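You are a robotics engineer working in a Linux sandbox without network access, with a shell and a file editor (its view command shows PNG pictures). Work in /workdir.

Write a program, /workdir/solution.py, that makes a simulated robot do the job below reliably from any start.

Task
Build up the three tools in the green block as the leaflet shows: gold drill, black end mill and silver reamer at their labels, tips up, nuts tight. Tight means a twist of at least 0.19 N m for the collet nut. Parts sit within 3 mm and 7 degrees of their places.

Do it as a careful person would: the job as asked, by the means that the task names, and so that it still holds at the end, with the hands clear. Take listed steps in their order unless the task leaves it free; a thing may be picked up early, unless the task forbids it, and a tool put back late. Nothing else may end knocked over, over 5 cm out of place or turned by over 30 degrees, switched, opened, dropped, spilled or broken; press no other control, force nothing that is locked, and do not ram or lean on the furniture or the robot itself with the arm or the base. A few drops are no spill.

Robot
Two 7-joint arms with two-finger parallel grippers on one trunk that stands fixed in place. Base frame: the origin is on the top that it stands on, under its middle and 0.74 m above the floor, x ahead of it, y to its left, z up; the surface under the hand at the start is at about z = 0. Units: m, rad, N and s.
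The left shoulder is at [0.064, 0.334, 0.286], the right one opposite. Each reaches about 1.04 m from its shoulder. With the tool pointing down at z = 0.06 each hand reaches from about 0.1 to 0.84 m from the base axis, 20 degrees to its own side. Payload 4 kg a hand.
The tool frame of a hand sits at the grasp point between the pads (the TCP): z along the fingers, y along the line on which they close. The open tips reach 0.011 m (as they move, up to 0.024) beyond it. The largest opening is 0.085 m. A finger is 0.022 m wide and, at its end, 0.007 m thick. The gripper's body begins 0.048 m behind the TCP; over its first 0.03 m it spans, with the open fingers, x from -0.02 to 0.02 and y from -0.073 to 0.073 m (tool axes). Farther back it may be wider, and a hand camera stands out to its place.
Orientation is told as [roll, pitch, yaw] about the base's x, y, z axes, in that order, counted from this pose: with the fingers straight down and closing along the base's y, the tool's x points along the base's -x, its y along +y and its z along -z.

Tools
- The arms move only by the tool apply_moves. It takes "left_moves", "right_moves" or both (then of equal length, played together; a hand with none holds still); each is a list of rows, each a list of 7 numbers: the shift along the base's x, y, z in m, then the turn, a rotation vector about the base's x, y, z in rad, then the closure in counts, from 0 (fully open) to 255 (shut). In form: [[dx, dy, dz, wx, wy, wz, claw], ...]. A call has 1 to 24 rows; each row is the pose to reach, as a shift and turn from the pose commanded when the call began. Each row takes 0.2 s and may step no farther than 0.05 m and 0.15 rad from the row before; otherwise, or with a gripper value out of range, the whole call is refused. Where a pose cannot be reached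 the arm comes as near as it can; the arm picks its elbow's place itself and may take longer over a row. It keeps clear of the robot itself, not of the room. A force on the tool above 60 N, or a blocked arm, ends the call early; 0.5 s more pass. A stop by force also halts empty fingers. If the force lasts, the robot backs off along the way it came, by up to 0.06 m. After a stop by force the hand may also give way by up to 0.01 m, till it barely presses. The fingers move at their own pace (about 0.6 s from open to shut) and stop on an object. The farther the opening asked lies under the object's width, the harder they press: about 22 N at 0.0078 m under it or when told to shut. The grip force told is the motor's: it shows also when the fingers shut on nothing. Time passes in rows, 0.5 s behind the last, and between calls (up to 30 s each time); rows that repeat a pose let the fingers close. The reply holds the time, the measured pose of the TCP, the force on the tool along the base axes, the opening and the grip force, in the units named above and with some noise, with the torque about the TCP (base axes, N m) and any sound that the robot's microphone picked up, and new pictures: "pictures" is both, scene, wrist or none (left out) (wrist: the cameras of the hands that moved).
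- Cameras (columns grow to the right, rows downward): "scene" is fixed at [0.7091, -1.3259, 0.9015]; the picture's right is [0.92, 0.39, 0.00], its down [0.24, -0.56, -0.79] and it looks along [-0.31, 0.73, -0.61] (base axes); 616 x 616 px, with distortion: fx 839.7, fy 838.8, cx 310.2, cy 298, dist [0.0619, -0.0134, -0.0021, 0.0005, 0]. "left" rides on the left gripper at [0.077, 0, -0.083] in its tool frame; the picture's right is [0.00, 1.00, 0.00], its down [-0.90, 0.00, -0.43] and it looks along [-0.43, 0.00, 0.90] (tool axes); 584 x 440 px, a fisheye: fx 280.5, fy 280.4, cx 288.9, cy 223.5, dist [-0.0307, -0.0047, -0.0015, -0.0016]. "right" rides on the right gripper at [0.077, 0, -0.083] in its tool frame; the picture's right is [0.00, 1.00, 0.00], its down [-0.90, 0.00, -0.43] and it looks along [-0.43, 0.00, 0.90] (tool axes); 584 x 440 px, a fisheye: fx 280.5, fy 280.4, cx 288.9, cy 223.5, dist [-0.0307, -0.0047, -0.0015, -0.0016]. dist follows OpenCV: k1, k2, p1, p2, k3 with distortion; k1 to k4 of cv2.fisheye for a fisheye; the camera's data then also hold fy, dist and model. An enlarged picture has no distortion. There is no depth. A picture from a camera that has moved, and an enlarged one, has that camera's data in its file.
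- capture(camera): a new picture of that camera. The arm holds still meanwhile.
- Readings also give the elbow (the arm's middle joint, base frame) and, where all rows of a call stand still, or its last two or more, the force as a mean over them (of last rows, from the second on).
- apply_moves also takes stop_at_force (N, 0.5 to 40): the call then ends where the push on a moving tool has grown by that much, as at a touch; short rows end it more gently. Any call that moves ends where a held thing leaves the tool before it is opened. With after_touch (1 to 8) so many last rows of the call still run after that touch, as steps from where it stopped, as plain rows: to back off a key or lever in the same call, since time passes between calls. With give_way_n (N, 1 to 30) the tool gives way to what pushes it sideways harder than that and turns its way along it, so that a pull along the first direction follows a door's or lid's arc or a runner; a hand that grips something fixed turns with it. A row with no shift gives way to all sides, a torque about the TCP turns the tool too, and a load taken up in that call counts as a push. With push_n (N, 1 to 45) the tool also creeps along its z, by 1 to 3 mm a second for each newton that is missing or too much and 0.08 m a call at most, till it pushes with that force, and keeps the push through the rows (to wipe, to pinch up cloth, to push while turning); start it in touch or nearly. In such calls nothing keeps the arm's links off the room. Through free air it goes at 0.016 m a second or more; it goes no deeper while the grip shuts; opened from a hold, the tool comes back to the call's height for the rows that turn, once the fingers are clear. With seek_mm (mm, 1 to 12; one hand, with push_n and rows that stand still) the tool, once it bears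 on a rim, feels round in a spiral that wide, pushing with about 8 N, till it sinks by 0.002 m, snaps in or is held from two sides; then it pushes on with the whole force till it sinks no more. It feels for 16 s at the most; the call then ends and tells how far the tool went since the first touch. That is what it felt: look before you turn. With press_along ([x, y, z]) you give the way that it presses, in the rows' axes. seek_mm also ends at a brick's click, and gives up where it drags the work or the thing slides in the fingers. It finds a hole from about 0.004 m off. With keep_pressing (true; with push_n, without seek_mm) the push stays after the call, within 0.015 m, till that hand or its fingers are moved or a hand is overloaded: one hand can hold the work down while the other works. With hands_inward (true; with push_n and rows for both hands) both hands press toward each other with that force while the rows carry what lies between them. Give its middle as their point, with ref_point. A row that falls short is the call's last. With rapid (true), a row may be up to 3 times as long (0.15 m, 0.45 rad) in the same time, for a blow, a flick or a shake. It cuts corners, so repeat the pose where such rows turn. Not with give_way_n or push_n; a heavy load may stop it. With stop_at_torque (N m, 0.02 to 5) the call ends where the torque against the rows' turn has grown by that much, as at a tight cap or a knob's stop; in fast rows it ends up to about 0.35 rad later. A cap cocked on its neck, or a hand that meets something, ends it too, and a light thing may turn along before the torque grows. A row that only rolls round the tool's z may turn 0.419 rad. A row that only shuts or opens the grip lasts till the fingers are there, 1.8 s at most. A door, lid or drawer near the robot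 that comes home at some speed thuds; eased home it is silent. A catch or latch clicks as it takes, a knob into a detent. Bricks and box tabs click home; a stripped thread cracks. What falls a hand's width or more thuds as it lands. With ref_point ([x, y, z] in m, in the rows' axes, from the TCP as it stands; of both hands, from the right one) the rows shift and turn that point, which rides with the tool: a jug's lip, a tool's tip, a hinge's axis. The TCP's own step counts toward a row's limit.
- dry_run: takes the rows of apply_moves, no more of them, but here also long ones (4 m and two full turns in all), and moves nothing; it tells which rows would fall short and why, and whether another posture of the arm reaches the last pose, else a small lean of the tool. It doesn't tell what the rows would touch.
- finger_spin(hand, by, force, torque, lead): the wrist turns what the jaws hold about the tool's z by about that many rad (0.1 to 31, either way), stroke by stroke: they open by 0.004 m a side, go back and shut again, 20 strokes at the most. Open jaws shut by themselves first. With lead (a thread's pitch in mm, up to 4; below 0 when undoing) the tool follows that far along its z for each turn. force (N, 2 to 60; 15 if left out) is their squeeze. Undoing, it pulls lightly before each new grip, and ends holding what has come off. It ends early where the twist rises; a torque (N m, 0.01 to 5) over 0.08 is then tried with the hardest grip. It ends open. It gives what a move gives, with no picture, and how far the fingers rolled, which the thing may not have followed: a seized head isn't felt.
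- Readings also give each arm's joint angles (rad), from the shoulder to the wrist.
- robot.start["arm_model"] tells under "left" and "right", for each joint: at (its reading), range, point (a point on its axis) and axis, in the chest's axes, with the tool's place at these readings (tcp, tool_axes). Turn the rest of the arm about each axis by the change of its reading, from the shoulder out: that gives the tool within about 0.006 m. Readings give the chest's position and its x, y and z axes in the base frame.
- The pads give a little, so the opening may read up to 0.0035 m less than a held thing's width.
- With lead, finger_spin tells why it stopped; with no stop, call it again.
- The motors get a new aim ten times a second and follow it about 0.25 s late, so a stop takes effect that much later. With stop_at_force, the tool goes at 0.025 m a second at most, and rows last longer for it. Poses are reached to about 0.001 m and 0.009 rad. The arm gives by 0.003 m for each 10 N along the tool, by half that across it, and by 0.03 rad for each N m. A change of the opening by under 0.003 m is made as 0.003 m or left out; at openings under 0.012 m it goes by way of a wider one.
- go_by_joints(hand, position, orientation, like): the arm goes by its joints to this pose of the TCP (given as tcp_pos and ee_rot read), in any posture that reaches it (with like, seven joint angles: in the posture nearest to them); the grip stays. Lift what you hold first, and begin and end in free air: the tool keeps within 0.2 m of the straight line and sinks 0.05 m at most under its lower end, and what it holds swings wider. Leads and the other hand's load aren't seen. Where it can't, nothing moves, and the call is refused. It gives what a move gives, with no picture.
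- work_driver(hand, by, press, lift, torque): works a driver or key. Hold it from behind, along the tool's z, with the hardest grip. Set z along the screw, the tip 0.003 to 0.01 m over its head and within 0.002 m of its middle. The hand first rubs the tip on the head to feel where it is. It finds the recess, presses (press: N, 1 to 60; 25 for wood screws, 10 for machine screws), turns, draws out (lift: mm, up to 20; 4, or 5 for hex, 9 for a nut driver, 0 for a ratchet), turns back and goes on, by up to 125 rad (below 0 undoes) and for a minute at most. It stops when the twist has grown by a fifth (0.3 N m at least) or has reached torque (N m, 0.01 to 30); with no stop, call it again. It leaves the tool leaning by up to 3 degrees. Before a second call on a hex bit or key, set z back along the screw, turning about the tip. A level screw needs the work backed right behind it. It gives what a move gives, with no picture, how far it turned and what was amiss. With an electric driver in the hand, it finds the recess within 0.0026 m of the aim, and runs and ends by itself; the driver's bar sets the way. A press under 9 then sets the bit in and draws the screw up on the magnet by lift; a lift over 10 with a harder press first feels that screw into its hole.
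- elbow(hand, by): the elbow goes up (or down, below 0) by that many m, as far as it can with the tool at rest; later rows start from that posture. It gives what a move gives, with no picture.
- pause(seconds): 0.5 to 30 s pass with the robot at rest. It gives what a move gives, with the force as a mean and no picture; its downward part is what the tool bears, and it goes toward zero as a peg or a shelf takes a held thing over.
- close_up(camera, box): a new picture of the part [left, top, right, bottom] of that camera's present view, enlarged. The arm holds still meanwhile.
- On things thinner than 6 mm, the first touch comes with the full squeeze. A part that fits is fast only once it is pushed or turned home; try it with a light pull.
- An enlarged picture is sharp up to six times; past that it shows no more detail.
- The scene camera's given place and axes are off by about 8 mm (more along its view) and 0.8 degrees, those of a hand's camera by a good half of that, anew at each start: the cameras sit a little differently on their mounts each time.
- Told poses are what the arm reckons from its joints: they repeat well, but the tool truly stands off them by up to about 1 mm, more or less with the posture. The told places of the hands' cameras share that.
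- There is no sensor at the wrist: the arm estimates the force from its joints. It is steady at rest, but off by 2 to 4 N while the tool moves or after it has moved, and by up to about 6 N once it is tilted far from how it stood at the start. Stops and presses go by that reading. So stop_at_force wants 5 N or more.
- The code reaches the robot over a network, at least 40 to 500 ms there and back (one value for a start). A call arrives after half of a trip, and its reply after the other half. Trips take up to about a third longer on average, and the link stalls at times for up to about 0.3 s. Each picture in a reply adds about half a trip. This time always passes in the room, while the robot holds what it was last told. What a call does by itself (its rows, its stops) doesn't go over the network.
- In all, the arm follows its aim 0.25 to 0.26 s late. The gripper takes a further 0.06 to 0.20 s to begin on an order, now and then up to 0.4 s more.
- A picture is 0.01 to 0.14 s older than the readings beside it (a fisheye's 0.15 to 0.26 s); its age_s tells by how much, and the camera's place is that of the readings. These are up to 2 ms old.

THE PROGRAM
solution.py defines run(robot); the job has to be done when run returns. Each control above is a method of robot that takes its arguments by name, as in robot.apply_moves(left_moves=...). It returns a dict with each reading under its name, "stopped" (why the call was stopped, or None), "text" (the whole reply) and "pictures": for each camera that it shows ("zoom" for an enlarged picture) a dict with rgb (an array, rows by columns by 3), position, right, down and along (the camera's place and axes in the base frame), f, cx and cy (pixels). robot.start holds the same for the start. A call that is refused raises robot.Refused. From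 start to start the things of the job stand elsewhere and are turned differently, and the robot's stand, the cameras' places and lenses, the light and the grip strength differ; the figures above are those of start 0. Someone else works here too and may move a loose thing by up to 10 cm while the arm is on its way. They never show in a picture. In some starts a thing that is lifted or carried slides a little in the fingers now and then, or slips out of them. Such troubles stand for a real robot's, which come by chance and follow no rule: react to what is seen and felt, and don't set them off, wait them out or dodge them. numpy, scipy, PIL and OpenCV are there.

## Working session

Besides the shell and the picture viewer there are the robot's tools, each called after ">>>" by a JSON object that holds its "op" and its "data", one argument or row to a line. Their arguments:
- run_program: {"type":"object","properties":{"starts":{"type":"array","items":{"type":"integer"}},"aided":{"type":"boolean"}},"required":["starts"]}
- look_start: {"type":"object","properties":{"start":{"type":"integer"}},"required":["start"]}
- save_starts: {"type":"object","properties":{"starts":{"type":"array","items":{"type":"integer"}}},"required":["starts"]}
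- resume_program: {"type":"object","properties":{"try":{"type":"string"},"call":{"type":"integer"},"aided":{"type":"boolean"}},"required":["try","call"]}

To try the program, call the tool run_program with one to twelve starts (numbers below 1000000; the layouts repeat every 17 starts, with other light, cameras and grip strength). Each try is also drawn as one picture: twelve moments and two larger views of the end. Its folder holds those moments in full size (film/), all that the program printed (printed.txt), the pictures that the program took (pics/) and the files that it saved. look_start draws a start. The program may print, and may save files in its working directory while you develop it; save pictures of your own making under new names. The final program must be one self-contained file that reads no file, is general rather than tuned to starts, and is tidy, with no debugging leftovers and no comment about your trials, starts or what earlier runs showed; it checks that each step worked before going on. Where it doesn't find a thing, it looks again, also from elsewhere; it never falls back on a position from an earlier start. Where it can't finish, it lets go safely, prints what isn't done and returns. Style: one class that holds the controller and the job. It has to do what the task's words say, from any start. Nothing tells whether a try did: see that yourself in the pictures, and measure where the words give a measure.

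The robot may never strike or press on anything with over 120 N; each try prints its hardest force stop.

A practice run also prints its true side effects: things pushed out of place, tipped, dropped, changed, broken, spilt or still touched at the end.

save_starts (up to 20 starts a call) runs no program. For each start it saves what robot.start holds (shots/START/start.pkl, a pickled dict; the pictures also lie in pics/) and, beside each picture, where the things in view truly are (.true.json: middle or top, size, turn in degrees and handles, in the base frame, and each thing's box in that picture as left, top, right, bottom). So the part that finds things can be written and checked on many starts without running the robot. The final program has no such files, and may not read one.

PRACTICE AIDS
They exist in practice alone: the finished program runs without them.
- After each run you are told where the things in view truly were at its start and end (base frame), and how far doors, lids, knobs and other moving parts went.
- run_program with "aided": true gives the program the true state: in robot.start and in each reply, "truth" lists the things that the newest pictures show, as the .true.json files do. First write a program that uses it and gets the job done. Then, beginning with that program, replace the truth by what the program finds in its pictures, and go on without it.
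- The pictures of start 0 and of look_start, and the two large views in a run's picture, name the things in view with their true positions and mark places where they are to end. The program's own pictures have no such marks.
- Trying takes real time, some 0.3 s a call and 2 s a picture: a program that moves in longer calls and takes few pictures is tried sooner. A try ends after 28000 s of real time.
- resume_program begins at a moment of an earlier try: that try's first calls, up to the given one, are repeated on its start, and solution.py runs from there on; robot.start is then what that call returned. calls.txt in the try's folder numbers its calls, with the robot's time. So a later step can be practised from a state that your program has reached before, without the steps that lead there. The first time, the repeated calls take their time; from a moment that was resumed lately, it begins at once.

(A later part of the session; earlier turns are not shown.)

```bash
cd /workdir; cat dev/parts/c_vision.py dev/parts/d_find.py
```

```text
# ---------------------------------------------------------------- pictures

def make_view(picture, mount=np.zeros(6), hand=()):
    """A picture with its camera. What the spheres in hand cover is marked as unseen."""
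    left, _, right = np.linalg.svd([picture["right"], picture["down"], picture["along"]])
    view = SimpleNamespace(rgb=picture["rgb"], told=(np.array(picture["position"]), left @ right), edges={},
                           focal=np.array([picture["f"], picture.get("fy", picture["f"])]),
                           centre=np.array([picture["cx"], picture["cy"]]),
                           fisheye=picture["dist"] if picture.get("model") == "fisheye" else None)
    set_mount(view, mount)
    view.seen = np.ones(view.rgb.shape[:2], np.float32)
    if view.fisheye is not None:
        rows, columns = np.indices(view.seen.shape)
        view.seen[np.hypot(columns - view.centre[0], rows - view.centre[1]) > view.focal[0]] = 0
    for *centre, radius in hand:
        if (centre - view.eye) @ view.axes[2] > 1.5 * radius:
            ring = about_z(np.linspace(0, 2 * np.pi, 12))[:, 0] @ frame_along(unit(centre - view.eye)).T
            cv2.fillConvexPoly(view.seen, project(view, centre + (radius + 0.002) * ring).astype(np.int32), 0)
    return view


def set_mount(view, mount):
    """Corrects the told place of a camera by a shift and a turn in its own axes."""
    eye, axes = view.told
    view.eye, view.axes = eye + mount[:3] @ axes, Rotation.from_rotvec(mount[3:]).as_matrix() @ axes


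def project(view, points):
    local = (points - view.eye.astype(points.dtype)) @ view.axes.T.astype(points.dtype)
    if view.fisheye is None:
        scale = 1 / np.maximum(local[..., 2], 1e-3)
    else:
        off_axis = np.hypot(local[..., 0], local[..., 1]) + 1e-9
        angle = np.minimum(np.arctan2(off_axis, local[..., 2]), 1.4)
        scale = angle * np.polyval(np.array([*view.fisheye[::-1], 1], points.dtype), angle * angle) / off_axis
    return local[..., :2] * scale[..., None] * view.focal.astype(points.dtype) + view.centre.astype(points.dtype)


def read_pixels(image, pixels):
    flat = pixels.reshape(-1, 2).astype(np.float32)
    padded = np.pad(flat, ((0, -len(flat) % 1024), (0, 0))).reshape(-1, 1024, 2)
    values = cv2.remap(image, padded, None, cv2.INTER_LINEAR)
    return values.reshape(-1, *image.shape[2:])[:len(flat)].reshape(pixels.shape[:-1] + image.shape[2:])


def agreement(views, images, points):
    """The mean of the views' images at these points in space, over the views that see them."""
    total = count = 0
    for view, image in zip(views, images):
        pixels = project(view, points)
        seen = read_pixels(view.seen, pixels)
        total, count = total + seen * read_pixels(image, pixels), count + seen
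    return total / np.maximum(count, 1)


def carving(views, images, points):
    """Like agreement, but over the three views that give least, so that what is only in line with a thing fades."""
    values = [np.where(read_pixels(view.seen, pixels) > 0.99, read_pixels(image, pixels), np.nan)
              for view, image in zip(views, images) for pixels in [project(view, points)]]
    return np.nansum(np.sort(values, axis=0)[:3], axis=0) / 3


def colour_lead(view, channel):
    """From 0 to 1: how clearly one of red, green and blue leads the other two."""
    rgb = cv2.GaussianBlur(view.rgb.astype(np.float32), (0, 0), 0.7)
    lead = (rgb[..., channel] - np.delete(rgb, channel, -1).max(-1)) / (rgb[..., channel] + 10)
    return np.clip(lead / 0.25, 0, 1)


def paleness(view):
    """The logarithm of the picture's whiteness, without its thin dark print."""
    return 2 * np.log(cv2.morphologyEx(view.rgb.min(-1), cv2.MORPH_CLOSE, np.ones((7, 7))) + np.float32(20))


def edge_field(view, blur):
    """Sharp edges as vectors of twice their angle, about 1 long whatever their contrast; blur is in radians."""
    if blur not in view.edges:
        focal = view.focal[0]
        sharp = max(0.7, 0.0006 * focal)
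        image = cv2.GaussianBlur(np.log(view.rgb.astype(np.float32) + 20), (0, 0), sharp)
        image -= cv2.GaussianBlur(image, (0, 0), 4 * sharp)
        dx, dy = (cv2.Sobel(image, cv2.CV_32F, i, 1 - i, scale=sharp / 8) for i in (1, 0))
        field = np.stack([(dx * dx - dy * dy).mean(-1), 2 * (dx * dy).mean(-1)], -1)
        strength = (dx * dx + dy * dy).mean(-1)
        reach = 2 * int(2 * sharp) + 1
        field *= (view.seen / (cv2.dilate(strength, np.ones((reach, reach))) + 0.011 ** 2))[..., None]
        view.edges[blur] = cv2.GaussianBlur(field, (0, 0), blur * focal) * np.float32(np.hypot(1, blur * focal / sharp))
    return view.edges[blur]


def oddness(view):
    """How much grey patches stand out from what is round them, as small parts do."""
    sharp, usual = cv2.GaussianBlur(view.rgb, (0, 0), 0.7), cv2.medianBlur(view.rgb, 31)
    contrast = np.abs((np.log(sharp + np.float32(20)) - np.log(usual + np.float32(20))).mean(-1))
    grey = 1 - np.maximum(colour_lead(view, 1), colour_lead(view, 2))
    return cv2.GaussianBlur(np.minimum(contrast, 0.35) * grey, (0, 0), 0.015 * view.focal[0])


def in_sight(kind, points, sight):
    """Which points, in a thing's own frame, its body leaves open to view from this direction."""
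    rays = points + np.multiply.outer(np.geomspace(0.001, 0.08, 24), np.broadcast_to(sight, points.shape))
    wall = np.interp(rays[..., 2], *np.transpose(KINDS[kind].profile), left=0, right=0)
    return ~(np.hypot(rays[..., 0], rays[..., 1]) < wall - 0.0003).any(0)


@lru_cache(maxsize=None)
def contours(kind, hidden, count):
    """The edges that show on a thing whose lowest part is hidden, as pairs of neighbouring points: so many across
    it, then as many along it. One set for every 4 degrees between its axis and the camera, which is towards +x."""
    profile = np.array(KINDS[kind].profile)
    rings = np.abs(np.diff(np.arctan2(*np.diff(profile, axis=0).T), prepend=np.inf, append=np.inf)) > 0.3
    rings[-1] = kind not in LABELS  # a fluted tip shows none
    points, tangents = [], []
    for height, radius in [*profile[rings], *[(hidden, np.interp(hidden, *profile.T))] * bool(hidden)]:
        ring = about_z(np.arange(0, 2 * np.pi, 0.0005 / radius))
        points.append(ring[:, :, 0] * radius + height * UP)
        tangents.append(ring[:, :, 1])
    for low, high in zip(profile, profile[1:]):
        side = np.linspace(low, high, int((high[0] - low[0]) / 0.0005))
        for sign in (-1, 1):
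            points.append(np.c_[0 * side[:, 0], sign * side[:, 1], side[:, 0]])
            tangents.append(np.tile(unit(np.array([0, sign * (high[1] - low[1]), high[0] - low[0]])), (len(side), 1)))
    points, tangents = np.vstack(points), np.vstack(tangents)
    table = []
    for angle in np.radians(np.arange(0, 181, 4)):
        sight = np.array([np.sin(angle), 0, np.cos(angle)])
        extent = np.linalg.norm(np.cross(tangents, sight), axis=1)
        shown = extent * in_sight(kind, points, sight) * (points[:, 2] >= hidden)
        crosswise = np.abs(tangents[:, 1]) > 0.7 * extent
        lengths = [np.cumsum(shown * group + 1e-9) for group in (crosswise, ~crosswise)]
        chosen = np.hstack([np.searchsorted(run, (np.arange(count) + 0.5) / count * run[-1]) for run in lengths])
        table.append([points[chosen], points[chosen] + 0.0005 * tangents[chosen]])
    return np.array(table, np.float32)


def edge_match(view, points, onward, blur):
    """How well the picture's edges run from each point towards its onward neighbour, from -1 to 1."""
    pixels = project(view, points)
    run = project(view, onward) - pixels
    x, y = run[..., 0], run[..., 1]
    field = read_pixels(edge_field(view, blur), pixels)
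    return (field[..., 0] * (y * y - x * x) - field[..., 1] * 2 * x * y) / (x * x + y * y + 1e-9)


def outline_match(kind, feet, axes, view, blur, hidden=0.0, count=64):
    """How well a thing's outline lies on the picture's edges, for each of many places and directions."""
    sight = unit(view.eye - feet - axes * length_of(kind) * 0.7)
    steps = np.rint(np.degrees(np.arccos(np.clip((sight * axes).sum(-1), -1, 1))) / 4).astype(int)
    frames = frame_along(axes, sight).transpose(0, 2, 1).astype(np.float32)
    points = contours(kind, hidden, count)[steps] @ frames[:, None] + feet[:, None, None].astype(np.float32)
    across, along = edge_match(view, points[:, 0], points[:, 1], blur).reshape(-1, 2, count).mean(-1).T
    return (across + along) / 2 - 0.3 * np.abs(across - along)


def maximise(score, spread, rounds=6, tries=160):
    """The offset with the best score, by drawing offsets ever closer round the best ones so far."""
    random = np.random.default_rng(0)
    mean, shape = np.zeros(len(spread)), np.diag(spread)
    for _ in range(rounds):
        drawn = np.vstack([mean, mean + random.standard_normal((tries, len(shape))) @ shape])
        best = drawn[np.argsort(-score(drawn))[:tries // 10]]
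        mean = best[:4].mean(0)
        shape = np.linalg.qr(np.vstack([(best - mean) / np.sqrt(len(best)), 0.25 * shape]), mode="r")
    return mean


def find_block(views):
    """The block's [x, y, yaw], roughly, from the largest green patch; None if there is none."""
    points = grid(np.arange(-0.2, 0.9, 0.004), np.arange(-0.8, 0.8, 0.004), [BLOCK[2]]).reshape(275, 400, 3)
    green = np.uint8(agreement(views, [colour_lead(view, 1) for view in views], points) > 0.25)
    green = cv2.morphologyEx(cv2.morphologyEx(green, cv2.MORPH_OPEN, np.ones((2, 2))), cv2.MORPH_CLOSE, np.ones((5, 5)))
    count, labels, stats, _ = cv2.connectedComponentsWithStats(green)
    if count < 2 or stats[1:, 4].max() < 300:
        return None
    centre, size, angle = cv2.minAreaRect(np.float32(points[labels == 1 + stats[1:, 4].argmax()][:, :2]))
    yaw = np.radians(angle + 90 * (size[0] < size[1]))
    outward = centre - SHOULDERS["left" if centre[1] > 0 else "right"][:2]
    return np.array([*centre, yaw + np.pi * (about_z(yaw)[:2, 1] @ outward < 0)])


def sockets_of(block):
    return on_bench(block, [[step * SOCKET_PITCH, 0, BLOCK[2]] for step in (-1, 0, 1)])


def find_socket(view, centre, yaw, reach):
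    """The pixel of a socket's middle, from the green round its steel rim, or None."""
    green = colour_lead(view, 1)
    spokes = about_z(yaw + np.radians(np.r_[40:141:5, 220:321:5]))[:, :, 0]

    def green_at(shifts, radius):
        return read_pixels(green, project(view, centre + np.c_[shifts, 0 * shifts[:, 0]][:, None] + radius * spokes))

    def contrast(shifts, band):
        return (green_at(shifts, SOCKET_RADIUS + band) - green_at(shifts, SOCKET_RADIUS - band)).mean(-1)

    if read_pixels(view.seen, project(view, centre + SOCKET_RADIUS * spokes)).mean() < 0.85:
        return None
    shifts = grid(*[np.arange(-reach, reach, 0.0008)] * 2)
    shift = shifts[np.argmax(contrast(shifts, 0.001) + contrast(shifts, 0.003) + contrast(shifts, 0.006))]
    shift = shift + maximise(lambda more: contrast(shift + more, 0.0005), [0.0006] * 2, 4, 60)
    return project(view, centre + [*shift, 0]) if contrast(shift[None], 0.001)[0] > 0.3 else None


def calibrate(views, block, mount):
    """The block's [x, y, yaw] and the camera's mount that bring the sockets together in all views."""
    values = np.r_[block, mount]

    def misfit(values):
        sockets, errors = sockets_of(values[:3]), []
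        for view, index, pixel in sightings:
            set_mount(view, values[3:])
            errors += [*(project(view, sockets[index]) - pixel) / view.focal * 300]
        return np.r_[errors, values[3:6] * 30, values[6:] * 15]

    for reach in (0.024, 0.004):
        sightings = [(view, index, pixel) for view in views for index, socket in enumerate(sockets_of(values[:3]))
                     if (pixel := find_socket(view, socket, values[2], reach)) is not None]
        if len(sightings) < 6:
            raise RuntimeError("the block's sockets can't be made out")
        values = least_squares(misfit, values, loss="cauchy", f_scale=reach * 100, x_scale=0.001).x
        for view in views:
            set_mount(view, values[3:])
    return values[:3], values[3:]


def fit_panel(views, images, middle, across, along, guesses):
    """[x, y, yaw] and contrast of a rectangular face that is bright in the images, starting from the best guess.
    The face is given by its middle and its two half sides, in the thing's own frame."""
    t = np.linspace(-0.95, 0.95, 10)[:, None]
    sides = [(out, run) for out, run in ((across, along), (along, across)) for out in (out, -np.array(out))]
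    border = np.vstack([np.add(middle, out) + t * run for out, run in sides])
    outward = np.vstack([unit(out + 0 * t) for out, _ in sides])

    def contrast(places, band):
        turned = np.stack([border - band * outward, border + band * outward])[:, None] @ about_z(-places[:, 2])
        points, total = (turned + (places * [1, 1, 0])[:, None]).astype(np.float32), 0
        for view, image in zip(views, images):
            pixels = project(view, points)
            inside, outside = read_pixels(image, pixels)
            total = total + np.clip(inside - outside, -0.7, 0.7) * read_pixels(view.seen, pixels).min(0)
        return total.mean(-1) / len(views)

    place = guesses[np.argmax(contrast(guesses, 0.02))]
    for band in (0.012, 0.004):
        place = place + maximise(lambda more: contrast(place + more, band), [band, band, 8 * band], 4)
    return place, contrast(place[None], 0.008)[0]


def places_round(place, xs, ys, degrees):
    """Every [x, y, yaw] with these shifts and turns from a fixture's place, in its own frame."""
    return on_bench(place, grid(xs, ys, np.radians(degrees))) + place[2] * UP


def fit_block(views, rough):
    """The block's [x, y, yaw] by the outline of its green top."""
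    guesses = places_round(rough, np.arange(-0.12, 0.13, 0.015), np.arange(-0.06, 0.07, 0.015), np.arange(-20, 21, 5))
    length, width, height = np.diag(BLOCK)
    return fit_panel(views, [colour_lead(view, 1) for view in views], height, length / 2, width / 2, guesses)[0]


def read_label(view, block, x):
    """How well each of the labels' words matches the print on the block's side at this x."""
    heights, alongs = grid(np.linspace(0.012, -0.012, 49), np.linspace(-0.043, 0.043, 173)).T
    points = on_bench(block, np.c_[x + alongs, 0 * alongs - BLOCK[1] / 2, LABEL_HEIGHT + heights])
    grey = cv2.GaussianBlur(view.rgb.mean(-1).astype(np.float32), (0, 0), 1)
    ink = cv2.morphologyEx(read_pixels(grey, project(view, points)).reshape(49, 173), cv2.MORPH_BLACKHAT, np.ones((9, 9)))
    matches = []
    for words in LABELS.values():
        sheet = Image.new("L", (900, 120))
        ImageDraw.Draw(sheet).text((10, 10), words, 255, ImageFont.load_default(70), stroke_width=2)
        sheet = sheet.crop(sheet.getbbox())
        sheet = np.float32(sheet.resize((139, round(139 * sheet.height / sheet.width)), Image.LANCZOS))
        matches.append(cv2.matchTemplate(ink, cv2.GaussianBlur(sheet, (0, 0), 1), cv2.TM_CCOEFF_NORMED).max())
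    return np.array(matches)


def best_pairing(scores):
    """For each row, a column of its own, so that the scores add up to the most."""
    return max(permutations(range(len(scores))), key=lambda columns: scores[range(len(scores)), columns].sum())


# ---------------------------------------------------------------- parts

def length_of(kind):
    return KINDS[kind].profile[-1][0]


def width_of(part):
    """The width between the pads that hold it."""
    return 2 * np.interp(part.grip, *np.transpose(KINDS[part.kind].profile))


def make_part(kind, foot, axis=UP, hidden=0.0):
    """A round thing; hidden is the length of it that stands in a hole."""
    part = SimpleNamespace(kind=kind, foot=np.array(foot, float), axis=np.array(axis, float), hidden=hidden, score=0.0)
    part.grip = KINDS[kind].grips[is_lying(part)]
    return part


def moved(part, turn, shift):
    part = copy(part)
    part.foot, part.axis = turn @ part.foot + shift, turn @ part.axis
    return part


def middle_of(part):
    return part.foot + part.axis * length_of(part.kind) / 2


def grip_of(part):
    return part.foot + part.axis * part.grip


def is_lying(part):
    return bool(part.axis[2] < 0.9)


def shape_of(part):
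    """Distance functions of the cylinders that a part is made of."""
    profile = KINDS[part.kind].profile
    return [cylinder(part.foot + low * part.axis, part.foot + high * part.axis, max(lower, upper))
            for (low, lower), (high, upper) in zip(profile, profile[1:]) if high > low]


def spheres_of(part):
    """Rows of [x, y, z, radius] that cover a part's surface."""
    ring = about_z(np.radians(np.arange(0, 360, 60)))[:, :, 0] @ frame_along(part.axis).T
    points = [part.foot + height * part.axis + (radius - 0.003) * ring for height, radius in KINDS[part.kind].profile]
    points = np.vstack([*points, np.linspace(part.foot, grip_of(part), 5)])
    return np.c_[points, np.full(len(points), 0.005)]


def best_views(scores, count):
    """The mean over the best few views, so that a view that is blocked does no harm."""
    return np.sort(scores, axis=0)[-count:].mean(0)


def refine(part, views, shift, turn=(), blurs=(0.003, 0.001), weight=0.0):
    """Fits a part to the views. The rows of shift (m) and of turn (rad, about its middle) tell which ways,
    and about how far, it may be off; weight holds it back where the pictures tell little."""
    shift, turn = np.reshape(shift, (-1, 3)), np.reshape(turn, (-1, 3))
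    middle, half = middle_of(part), length_of(part.kind) / 2

    def placed(offsets):
        axes = Rotation.from_rotvec(offsets[:, len(shift):] @ turn).apply(part.axis)
        return middle + offsets[:, :len(shift)] @ shift - half * axes, axes

    def match(offsets, blur):
        scores = [outline_match(part.kind, *placed(offsets), view, blur, part.hidden) for view in views]
        return best_views(scores, 3) - weight * np.log1p(offsets ** 2).sum(1)

    offset = np.zeros(len(shift) + len(turn))
    for step, blur in enumerate(blurs):
        offset = offset + maximise(lambda more: match(offset + more, blur), np.full(len(offset), 0.3 ** step),
                                   2 + len(offset), 40 * len(offset))
    feet, axes = placed(offset[None])
    fitted = copy(part)
    fitted.foot, fitted.axis = feet[0], axes[0]
    fitted.score = match(offset[None], blurs[-1])[0] + weight * np.log1p(offset ** 2).sum()
    return fitted


def scan(kind, rest, spots, views, keep):
    """The best few separate places, over the spots, for a thing that rests in this way."""
    tilt, height = rest
    hidden = 0.0 if tilt else round(max(length_of(kind) / 2 - height, 0), 3)
    turns = np.radians(np.arange(0, 360, 15)) if 0 < tilt < 3 else [0.0]
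    axes = np.repeat(about_z(turns) @ [np.sin(tilt), 0, np.cos(tilt)], len(spots), 0)
    middles = np.tile(spots, (len(turns), 1)) + height * UP
    feet = middles - axes * length_of(kind) / 2
    scores = np.zeros((len(views), len(feet)), np.float32)
    for row, view in zip(scores, views):
        shown = np.flatnonzero(read_pixels(view.seen, project(view, middles)) > 0)
        for first in range(0, len(shown), 4000):
            chunk = shown[first:first + 4000]
            row[chunk] = outline_match(kind, feet[chunk], axes[chunk], view, 0.004, hidden, 24)
    scores, found = best_views(scores, 3), []
    while len(found) < keep and scores.max(initial=0) > 0.05:
        best = scores.argmax()
        part = make_part(kind, feet[best], axes[best], hidden)
        found.append(refine(part, views, 0.002 * np.eye(3)[:2], [0.1 * UP] * bool(tilt), (0.002,)))
        scores[(np.linalg.norm(middles - middles[best], axis=1) < 0.012) & (axes @ axes[best] > 0)] = 0
    return found


def settle(part, views):
    """Fits a part closely to the views. It is left as it rests, unless it lies and there is more than one view:
    then it may also lean on something."""
    part = refine(part, views, 0.001 * np.eye(3)[:2], [0.03 * UP] * is_lying(part), (0.002, 0.001))
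    if is_lying(part) and len(views) > 1:
        leaning = refine(part, views, 0.003 * np.eye(3), 0.12 * frame_along(part.axis).T[:2], (0.005, 0.002, 0.001))
        if leaning.score > part.score + 0.05:
            return leaning
    return part


def colour_of(cutter, view):
    """How much a cutter looks like the gold drill, the black end mill and the silver reamer."""
    across = unit(np.cross(cutter.axis, view.eye - cutter.foot))
    heights, sides = grid(np.linspace(0.022, 0.068, 24), [-1, 1]).T
    points = cutter.foot + np.outer(heights, cutter.axis)
    body, beside = (np.median(read_pixels(view.rgb, project(view, points + np.outer(sides * out, across))), 0) + 5
                    for out in (0.002, 0.012))
    return {"drill": 2 * np.log(body[0] / body[2]), "mill": np.log(beside.sum() / body.sum()), "reamer": 0.0}
```

```bash
cd /workdir; sed -n 1,400p dev/parts/e_job.py
```

```text
class ToolBuilder:
    """Drives the arm that is nearer to the block, and builds the three tools with it.
    A step that does not work raises RuntimeError; the robot then backs off, looks again and repeats it."""

    def __init__(self, robot):
        self.robot, self.readings = robot, dict(robot.start)
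        self.hand = self.shoulder = self.camera = self.block = None
        self.opening = FULL_OPENING
        self.mount = np.zeros(6)
        self.fixtures, self.tops = [], []
        self.survey_shifts = cycle([(0, 0), (0.05, -0.05), (-0.05, 0.04), (0, -0.03)])
        self.sockets = [SimpleNamespace(x=step * SOCKET_PITCH, cutter=None, stack=[], tight=False)
                        for step in (0, -1, 1)]
        self.loose, self.stock_known, self.touches = [], False, 0
        self.held = self.taken_from = self.unseated = self.lost = None

    # ------------------------------------------------------------ moving

    def call(self, control, **arguments):
        """Makes a move; tells whether it was stopped on the way."""
        self.readings.update(getattr(self.robot, control)(**arguments))
        if self.held and self.reading("gripper_width") < 0.55 * width_of(self.held):
            self.lost = moved(self.held, tool_axes(self.pose()), self.pose()[:3])
            self.held, self.stock_known = None, False
            raise RuntimeError(f"the {self.lost.kind} has slipped out of the fingers")
        return bool(self.readings["stopped"])

    def reading(self, name, hand=None):
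        return np.array(self.readings[f"{hand or self.hand}_{name}"])

    def pose(self):
        return np.r_[self.reading("tcp_pos"), self.reading("ee_rot")]

    def rows(self, path, start=None):
        pose = self.pose() if start is None else start
        turns = Rotation.from_matrix(tool_axes(path) @ tool_axes(pose).T).as_rotvec()
        claw = round(float(np.clip((FULL_OPENING - self.opening) / METRES_PER_COUNT, 0, 255)))
        return {f"{self.hand}_moves": [[*row, claw] for row in np.c_[path[:, :3] - pose[:3], turns].tolist()]}

    def joints(self):
        return joints_of(self.shoulder, self.pose())

    def follow(self, path, **options):
        """Moves along the poses; tells whether the move was stopped on the way."""
        return any(self.call("apply_moves", **self.rows(path[first:first + 24]), **options)
                   for first in range(0, len(path), 24))

    def line_to(self, goal, step=0.03):
        """The poses along a straight line from here."""
        pose = self.pose()
        change = np.r_[goal[:3] - pose[:3], wrap(goal[3:] - pose[3:])]
        count = int(max(np.linalg.norm(change[:3]) / step, np.abs(change[3:]).sum() / 0.14)) + 1
        return np.linspace(pose, pose + change, count + 1)[1:]

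    def move(self, path):
        """Goes along the poses through free air and comes to rest."""
        if self.follow(np.vstack([path, path[-1], path[-1]])) or np.linalg.norm(self.pose()[:3] - path[-1, :3]) > 0.005:
            raise RuntimeError("the arm did not get where it should")

    def lower(self, goal):
        """Goes down to the goal, the last of the way slowly; tells whether it touched something."""
        pose = self.pose()
        slow = min(0.032, (pose[2] - goal[2]) * 2 / 3)
        heights = np.r_[np.linspace(pose[2] - goal[2], slow, 9)[1:], np.linspace(slow, 0, 17)[1:]]
        return self.follow(raised(goal, heights), stop_at_force=7)

    def grip(self, opening):
        if opening != self.opening:
            self.opening = opening
            self.follow(np.tile(self.pose(), (2, 1)))

    def close_on(self, part):
        self.grip(0)
        if abs(self.reading("gripper_width") - width_of(part)) > max(0.004, 0.17 * width_of(part)):
            self.grip(width_of(part) + PLAY)
            raise RuntimeError(f"the fingers did not get hold of the {part.kind}")

    def spheres(self):
        """The hand as it is now, with what it holds, even if that has slid."""
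        if not self.held:
            return hand_spheres(self.opening)
        slid = moved(self.held, np.eye(3), -SLIDE * UP @ tool_axes(self.pose()))
        return np.vstack([hand_spheres(width_of(self.held)), spheres_of(self.held), spheres_of(slid)[:12]])

    def known_parts(self):
        stacked = [part for socket in self.sockets for part in socket.stack]
        return self.loose + stacked + [self.unseated] * bool(self.unseated)

    def obstacles(self, ignore=()):
        return self.fixtures + [piece for part in self.known_parts() if not any(part is other for other in ignore)
                                for piece in shape_of(part)]

    def is_free(self, point):
        return min(point[2], *(distance(point) for distance in self.obstacles())) > 0.003

    def clearance(self, poses, spheres, ignore=(), floor=0.0):
        """How far the spheres keep from everything at each pose; below 0 also where the arm can't take the pose."""
        joints = joints_of(self.shoulder, poses)
        room, points = room_of(joints), sphere_centres(spheres, poses)
        upper_arm = (poses_of(self.shoulder, joints)[1] - self.shoulder)[:, None]
        share = np.clip(((points - self.shoulder) * upper_arm).sum(-1) / UPPER_ARM ** 2, 0, 1)[..., None]
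        gaps = np.minimum(np.linalg.norm(points - self.shoulder - share * upper_arm, axis=-1) - 0.058,
                          points[..., 2] - floor)
        for distance in self.obstacles(ignore):
            gaps = np.minimum(gaps, distance(points))
        return np.minimum((gaps - spheres[:, 3]).min(-1), np.where(room < 0, room, 1))

    def clearance_above(self, poses, rises, spheres, ignore):
        """The least clearance on the way straight up from each pose."""
        gaps = np.ones(len(poses))
        for share in (0, 1, 0.5, 0.25, 0.75, 0.1):
            free = gaps > 0
            if free.any():
                gaps[free] = np.minimum(gaps[free], self.clearance(raised(poses, share * rises)[free], spheres, ignore))
        return gaps

    def waypoints(self, ends, spheres):
        """Postures with the hand in free air over the bench, those nearest to the way between the ends first."""
        random, count = np.random.default_rng(0), 600
        between = ends[0] + random.uniform(-0.2, 1.2, (count, 6)).clip(0, 1) * (ends[1] - ends[0])
        places = on_bench(self.block, random.uniform([-0.45, -0.25, 0.15], [0.45, 0.1, 0.4], (count, 3)))
        poses = poses_of(self.shoulder, between)[0]
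        poses[:, 3:5] *= random.uniform(-0.5, 1.5, (count, 1)).clip(0, 1)
        joints = joints_of(self.shoulder, np.c_[places, poses[:, 3:]])
        joints[:, 5] = between[:, 5] + random.normal(0, 0.5, count)
        joints = joints[self.clearance(poses_of(self.shoulder, joints)[0], spheres, floor=TRAVEL_HEIGHT) > 0.015]
        return joints[np.argsort(np.linalg.norm((joints[:, None] - ends) * JOINT_SWEEPS, axis=-1).sum(1))]

    def route(self, goal):
        """The joint angles at the corners of a free way to the goal; none if there is no way.
        If there is no direct one, straight legs branch out from both ends until they meet."""
        spheres, floor = self.spheres(), TRAVEL_HEIGHT - 0.015
        poses = np.array([self.pose(), goal])
        ends, margins = joints_of(self.shoulder, poses), self.clearance(poses, spheres, floor=floor) - 0.002

        def advance(start, end):
            line = np.linspace(start, end, int(np.linalg.norm((end - start) * JOINT_SWEEPS) / 0.012) + 2)
            path = poses_of(self.shoulder, line)[0]
            needed = (margins + 0.1 * np.linalg.norm(path[:, None, :3] - poses[:, :3], axis=-1)).min(1)
            blocked = self.clearance(path, spheres, floor=floor) < np.minimum(needed, 0.012)
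            return line[int(0.7 * blocked.argmax())] if blocked.any() else end

        if np.array_equal(advance(*ends), ends[1]):
            return list(ends)
        trees = [[[end]] for end in ends]
        for attempt, target in enumerate(self.waypoints(ends, spheres)):
            for tree in trees[::(-1) ** attempt]:
                chain = min(tree, key=lambda chain: np.linalg.norm((chain[-1] - target) * JOINT_SWEEPS))
                target = advance(chain[-1], target)
                tree.append([*chain, target])
            if trees[0][-1][-1] is trees[1][-1][-1]:
                corners = trees[0][-1] + trees[1][-1][-2::-1]
                for first, corner in enumerate(corners):
                    del corners[first + 1:next((last for last in range(len(corners) - 1, first + 1, -1)
                                                if advance(corner, corners[last]) is corners[last]), 0)]
                return corners
        return []

    def travel(self, goal, onward=()):
        """Goes to the goal by the joints, so that the arm keeps the posture that the plans count on.
        Tells whether it got there and can go on through the further poses."""
        corners, mirror = self.route(goal), np.resize([1 if self.hand == "left" else -1, 1], 7)
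        for start, end in zip(corners, corners[1:]):
            for joints in np.linspace(start, end, int(np.abs(end - start)[:5].max()) + 2)[1:]:
                pose, like = poses_of(self.shoulder, joints)[0].tolist(), (np.insert(joints, 2, 0) * mirror).tolist()
                try:
                    stopped = self.call("go_by_joints", hand=self.hand, position=pose[:3], orientation=pose[3:], like=like)
                except self.robot.Refused:
                    return False
                if stopped:
                    raise RuntimeError("the arm met something on its way")
        return bool(corners) and (not onward or "every row" in self.robot.dry_run(**self.rows(np.array(onward)))["text"])

    def back_off(self):
        """Lifts the hand clear of the work; an empty hand first opens a little."""
        if not self.held:
            self.grip(min(max(self.opening, self.reading("gripper_width") + PLAY / 2), FULL_OPENING))
        pose = self.pose()
        heights = np.arange(0, 0.175 - lowest(self.spheres(), pose), 0.01)
        if len(heights):
            gaps = self.clearance(raised(pose, heights), self.spheres(), floor=TRAVEL_HEIGHT - 0.015)
            self.follow(self.line_to(raised(pose, heights[np.argmax(np.minimum(gaps, 0.012))])))

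    # ------------------------------------------------------------ seeing

    def view_of(self, picture):
        spheres = hand_spheres(self.reading("gripper_width"))
        return make_view(picture, self.mount, np.c_[sphere_centres(spheres, self.pose()), spheres[:, 3]])

    def pixel_of(self, point):
        """Where a point shows in the hand camera now, and how far it is from it."""
        local = (point - self.pose()[:3]) @ tool_axes(self.pose())
        return project(self.camera, local), np.linalg.norm(local - self.camera.eye)

    def close_up(self, point, radius):
        pixel, distance = self.pixel_of(point)
        half = np.clip(radius / distance * self.camera.focal[0], 49, 200)
        corner = np.clip(pixel - half, 0, np.array(self.camera.seen.shape[::-1]) - 2 * half)
        reply = self.robot.close_up(camera=self.hand, box=[int(edge) for edge in [*corner, *corner + 2 * half]])
        return self.view_of(reply["pictures"]["zoom"])

    def go_to_view(self, point, distances, cost_of, floor=TRAVEL_HEIGHT):
        """Brings the camera to a clear view of the point. cost_of rates the directions to it and the wrist's turns."""
        choices = grid(distances, np.radians(np.arange(-20, 51, 10)), np.radians(np.arange(0, 360, 15)))
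        poses = poses_holding(CAMERA_PLACE + choices[:, :1] * CLEAR_SIGHT, point, choices * [0, 1, 1])
        sights, joints = -tool_axes(poses) @ CLEAR_SIGHT, joints_of(self.shoulder, poses)
        room, twists = room_of(joints), joints[:, 5]
        rays = point + np.linspace(0.03, 0.18, 11)[:, None, None] * sights
        hidden = np.min([distance(rays).min(0) for distance in self.obstacles()], axis=0)
        costs = cost_of(sights, twists) + 4 * choices[:, 0] - 50 * np.minimum(hidden, 0.02) - 5 * np.minimum(room, 0.04)
        order = np.flatnonzero(room > 0)[np.argsort(costs[room > 0])]
        free = (pose for first in range(0, len(order), 60) for batch in [poses[order[first:first + 60]]]
                for pose in batch[self.clearance(batch, self.spheres(), floor=floor - 0.01) > 0.01])
        return any(self.travel(pose) for pose in islice(free, 0, 15, 3))

    def look_at(self, point, radius, side=None, earlier=()):
        """A close-up of the point: from this side or else from nearby, and from elsewhere than the earlier views.
        None if the camera can't be brought there."""
        twist = self.joints()[5]

        def cost_of(sights, twists):
            askew = np.abs(np.arccos(sights[:, 2]) - 0.4) if side is None else np.linalg.norm(sights - side, axis=1)
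            repeated = sum(np.maximum(0.4 - np.linalg.norm(sights - unit(view.eye - point), axis=1), 0) for view in earlier)
            return 2 * askew + 5 * repeated + 0.15 * np.abs(twists - twist)

        return self.close_up(point, radius) if self.go_to_view(point, [0.18, 0.22, 0.26, 0.31], cost_of) else None

    def choose_hand(self):
        """Finds the block roughly, if need be by turning the hand cameras about, and takes the arm next to it."""
        pictures = list(self.robot.start["pictures"].values())
        for turn in (1.0, -2.0, 1.0, None):
            self.block = find_block([make_view(picture) for picture in pictures])
            if self.block is not None or turn is None:
                break
            rows = [[0, 0, 0, 0, 0, turn * step / 8, 0] for step in range(1, 9)]
            self.call("apply_moves", left_moves=rows, right_moves=rows, pictures="both")
            pictures = list(self.readings["pictures"].values())
        if self.block is None:
            raise RuntimeError("the green block is not in sight")
        self.hand = "left" if self.block[1] > 0 else "right"
        self.shoulder = SHOULDERS[self.hand]
        self.camera = make_view(self.robot.capture(camera=self.hand)["pictures"][self.hand])
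        (eye, axes), pose = self.camera.told, self.pose()
        self.camera.told = (eye - pose[:3]) @ tool_axes(pose), axes @ tool_axes(pose)
        set_mount(self.camera, self.mount)
        self.fixtures = self.robot_shapes() + [slope(np.r_[on_bench(self.block, [0, 0.13, 0])[:2], self.block[2]], 0.9)]

    def robot_shapes(self):
        """The post, the base of this arm, and the other arm, which stays where it is."""
        other = "left" if self.hand == "right" else "right"
        tcp, elbow = self.reading("tcp_pos", other), self.reading("elbow", other)
        wrist = tcp - WRIST_TO_TCP * tool_axes(np.r_[tcp, self.reading("ee_rot", other)])[:, 2]
        return [cylinder(0 * UP, 0.085 * UP, 0.054), box([-0.022, 0, 0.088], np.eye(3), [0.196, 0.066, 0.04]),
                cylinder(0.1 * UP, [-0.14, 0, 0.78], 0.026),
                cylinder(self.shoulder * [1, 1, 0], self.shoulder + 0.05 * UP, 0.052),
                cylinder(*(tcp + np.outer([-0.07, 1.15], wrist - tcp)), 0.1), cylinder(wrist, elbow, 0.07)]

    def survey(self, shift):
        """Wide views from all over the bench, and close-ups of the sockets while the camera is not yet calibrated."""
        side = np.sign(about_z(self.block[2])[:2, 0] @ (self.block - self.shoulder)[:2])
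        wide, close = [], []
        self.grip(FULL_OPENING)
        for x, y, turn in STATIONS:
            point = on_bench(self.block, [side * x + shift[0], y + shift[1], 0])
            if self.go_to_view(point, [0.35, 0.39, 0.43], lambda sights, twists: (
                    3 * np.arccos(sights[:, 2].clip(-1, 1)) + np.abs(twists + side * np.radians(turn))), 0.16):
                wide.append(self.view_of(self.robot.capture(camera=self.hand)["pictures"][self.hand]))
                for socket in [] if self.mount.any() else sockets_of(self.block):
                    pixel, distance = self.pixel_of(socket)
                    if distance < 0.38 and np.linalg.norm(pixel - self.camera.centre + [0, 40]) < 150:
                        close.append(self.close_up(socket, 0.06))
        if len(wide) < 3:
            raise RuntimeError("the bench can't be surveyed")
        return wide, close

    def map_fixtures(self, views):
        """Finds the two blue stands and the leaflet."""
        guesses = partial(places_round, self.block)
        blue, places = [colour_lead(view, 2) for view in views], []
        for length, width, height in (PARTS_STAND, CHUCK_STAND):
            spots = guesses(np.arange(-0.6, 0.65, 0.02), np.arange(-0.3, 0.3, 0.02), [0])
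            spots = spots[np.argsort(-agreement(views, blue, spots * [1, 1, 0] + height * UP))[:160]]
            fits = [fit_panel(views, blue, height * UP, [length / 2, 0, 0], [0, width / 2, 0],
                              np.vstack([spots + np.radians(first + turn) * UP for turn in range(0, 60, 15)]))
                    for first in (0, 60, 120)]
            places.append(max(fits, key=lambda fit: fit[1])[0])
        face = np.array(LEAFLET) * [0, 0.5, 0.5]
        leaflet, _ = fit_panel(views, [paleness(view) for view in views], face, [LEAFLET[0] / 2, 0, 0], face,
                               guesses(np.arange(-0.3, 0.3, 0.03), np.arange(0.08, 0.35, 0.02), np.arange(-20, 21, 8)))
        self.set_fixtures(*places, leaflet)

    def set_fixtures(self, parts_stand, chuck_stand, leaflet):
        wall = np.r_[(leaflet + about_z(self.block[2]) @ [0, 0.35, 0])[:2], self.block[2]]
        keys = (2 * SOCKET_PITCH + 0.06, 0.016, BLOCK[2] + KEY_HEIGHT)
        slabs = [(self.block, PLATE), (parts_stand, PARTS_STAND), (self.block, BLOCK), (chuck_stand, CHUCK_STAND),
                 (self.block, keys), (wall, (3, 0.2, 2))]
        self.tops = slabs[:4 if self.lost else 2]
        self.fixtures = self.robot_shapes() + [slab(*each) for each in slabs] + [slope(leaflet, LEAFLET[0] + 0.02)]

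    def read_labels(self):
        """Tells each socket which cutter belongs into it; returns the close-ups."""
        side = about_z(self.block[2]) @ [0, -0.6, 0.8]
        scores, views = np.zeros((3, 3)), [[], [], []]
        for index in [1, 0, 2] * 3:
            if scores[index].max() < 0.45 and not (views[index] and (scores.max(1) > 0.45).sum() > 1):
                x = self.sockets[index].x
                if view := self.look_at(on_bench(self.block, [x, -0.03, 0.055]), 0.06, side, views[index]):
                    views[index].append(view)
                    scores[index] = np.maximum(scores[index], read_label(view, self.block, x))
        if (scores.max(1) > 0.4).sum() < 2:
            raise RuntimeError("the labels can't be read")
        for socket, column in zip(self.sockets, best_pairing(scores)):
            socket.cutter = list(LABELS)[column]
        return sum(views, [])

    def spots_round(self, centre, length, width):
        """Points on the bench, and on the fixtures' tops, where there is room for a part."""
        spots = grid(np.arange(-length / 2, length / 2, 0.003), np.arange(-width / 2, width / 2, 0.003), [0])
        spots = on_bench(np.r_[centre[:2], self.block[2]], spots)
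        for place, size in self.tops:
            spots[slab(place, size)(spots + 0.001 * UP) < 0, 2] = size[2]
        for distance in self.obstacles():
            spots = spots[distance(spots + 0.012 * UP) > 0.006]
        return spots

    def missing(self):
        """The kinds of the parts whose place is not known, one entry for each part."""
        kinds = ["chuck"] * 3 + ["nut"] * 3 + list(LABELS) + ["collet"] * 3
        for part in self.known_parts():
            kinds.remove(part.kind if part.kind in kinds else next(kind for kind in kinds if kind in LABELS))
        return kinds

    def leads(self, views, former):
        """Places that are worth a close look, as (kinds, point, reach): where parts were before, then clear outlines
        of standing parts, then by turns whatever stands out from the bench and the faint outlines."""
        yield from (([part.kind], middle_of(part), 0.012) for part in former)
        odd, faint = [oddness(view) for view in views], []
        for kind in self.wanted(KINDS):
            rest, spots = KINDS[kind].rests[0], self.spots_round(self.block, 1.25, 0.6)
            spots = spots[spots[:, 2] == PARTS_STAND[2]] if kind in LABELS and not self.lost else spots
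            spots = spots[np.argsort(-agreement(views, odd, spots + rest[1] * UP))[:15000]]
            for part in sorted(scan(kind, rest, spots, views, 8), key=lambda part: -part.score):
                if part.score > (0.2 if kind == "chuck" else 0.3):
                    yield [kind], middle_of(part), 0.012
                else:
                    faint.append(part)
        faint.sort(key=lambda part: -part.score)
        spots = self.spots_round(self.block, 1.25, 0.6) + 0.012 * UP
        merits = carving(views, odd, spots)
        merits *= np.clip(np.min([distance(spots) for distance in self.obstacles()], axis=0) / 0.025, 0.3, 1)
        for index in range(12):
            spot = spots[merits.argmax()]
            merits[np.linalg.norm(spots - spot, axis=1) < 0.035] = 0
            yield list(KINDS), spot, 0.036
            yield from [([part.kind], middle_of(part), 0.012) for part in faint[index:index + 1]]

    def wanted(self, kinds):
        """Those of the kinds that are missing; one of the missing cutters stands for them all."""
        cutters = [kind for kind in self.missing() if kind in LABELS] * any(kind in LABELS for kind in kinds)
        return [kind for kind in KINDS if kind in cutters[:1] or kind in self.missing() and kind in set(kinds) - {*LABELS}]

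    def inspect(self, kinds, point, reach):
        """Takes a close look for a part of these kinds near the point, and notes it down if it is there.
        A part that lies, or that does not show clearly, has to show from a second side too."""
        wanted = self.wanted(kinds)
        if not wanted or not self.is_free(point):
            return
        views, spots = [], self.spots_round(point, 2 * reach, 2 * reach)
        while len(views) < 3 and (view := self.look_at(point, 0.05 + reach, earlier=views)):
            views.append(view)
            fits = [part for kind in wanted for rest in KINDS[kind].rests for part in scan(kind, rest, spots, views, 3)]
            fits = [settle(part, views) for part in sorted(fits, key=lambda part: -part.score)[:4]]
            part = max((part for part in fits if self.is_free(middle_of(part))), key=lambda part: part.score, default=None)
            if not part or part.score < 0.2 and (reach > 0.02 or len(views) > 1):
                return
            needed = 0.33 + 0.12 * (part.kind in LABELS) + (len(views) == 1) * (1 if is_lying(part) else 0.1)
            if part.score > needed:
                part.colours = colour_of(part, view)
                return self.loose.append(part)
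            point = middle_of(part)
            spots = np.vstack([spots, self.spots_round(point, 0.03, 0.03)])

    def take_stock(self):
        """Finds the fixtures and all parts that are not yet in the block, each time from somewhat other places."""
        for socket in self.sockets * bool(self.lost):
            if self.due(socket) == self.lost.kind and np.linalg.norm((self.lost.foot - self.axis_of(socket))[:2]) < 0.03:
                self.lost.foot, self.stock_known = -UP, True
                return self.check_seat(socket)
        former, self.loose = self.loose, []
        for shift in islice(self.survey_shifts, 3):
            wide, close = self.survey(shift)
            if not self.mount.any():
                self.block = fit_block(wide, self.block)
                self.block, self.mount = calibrate(wide + close, self.block, self.mount)
                set_mount(self.camera, self.mount)
            self.map_fixtures(wide)
            if not self.sockets[0].cutter:
                self.block, self.mount = calibrate(wide + close + self.read_labels(), self.block, self.mount)
```

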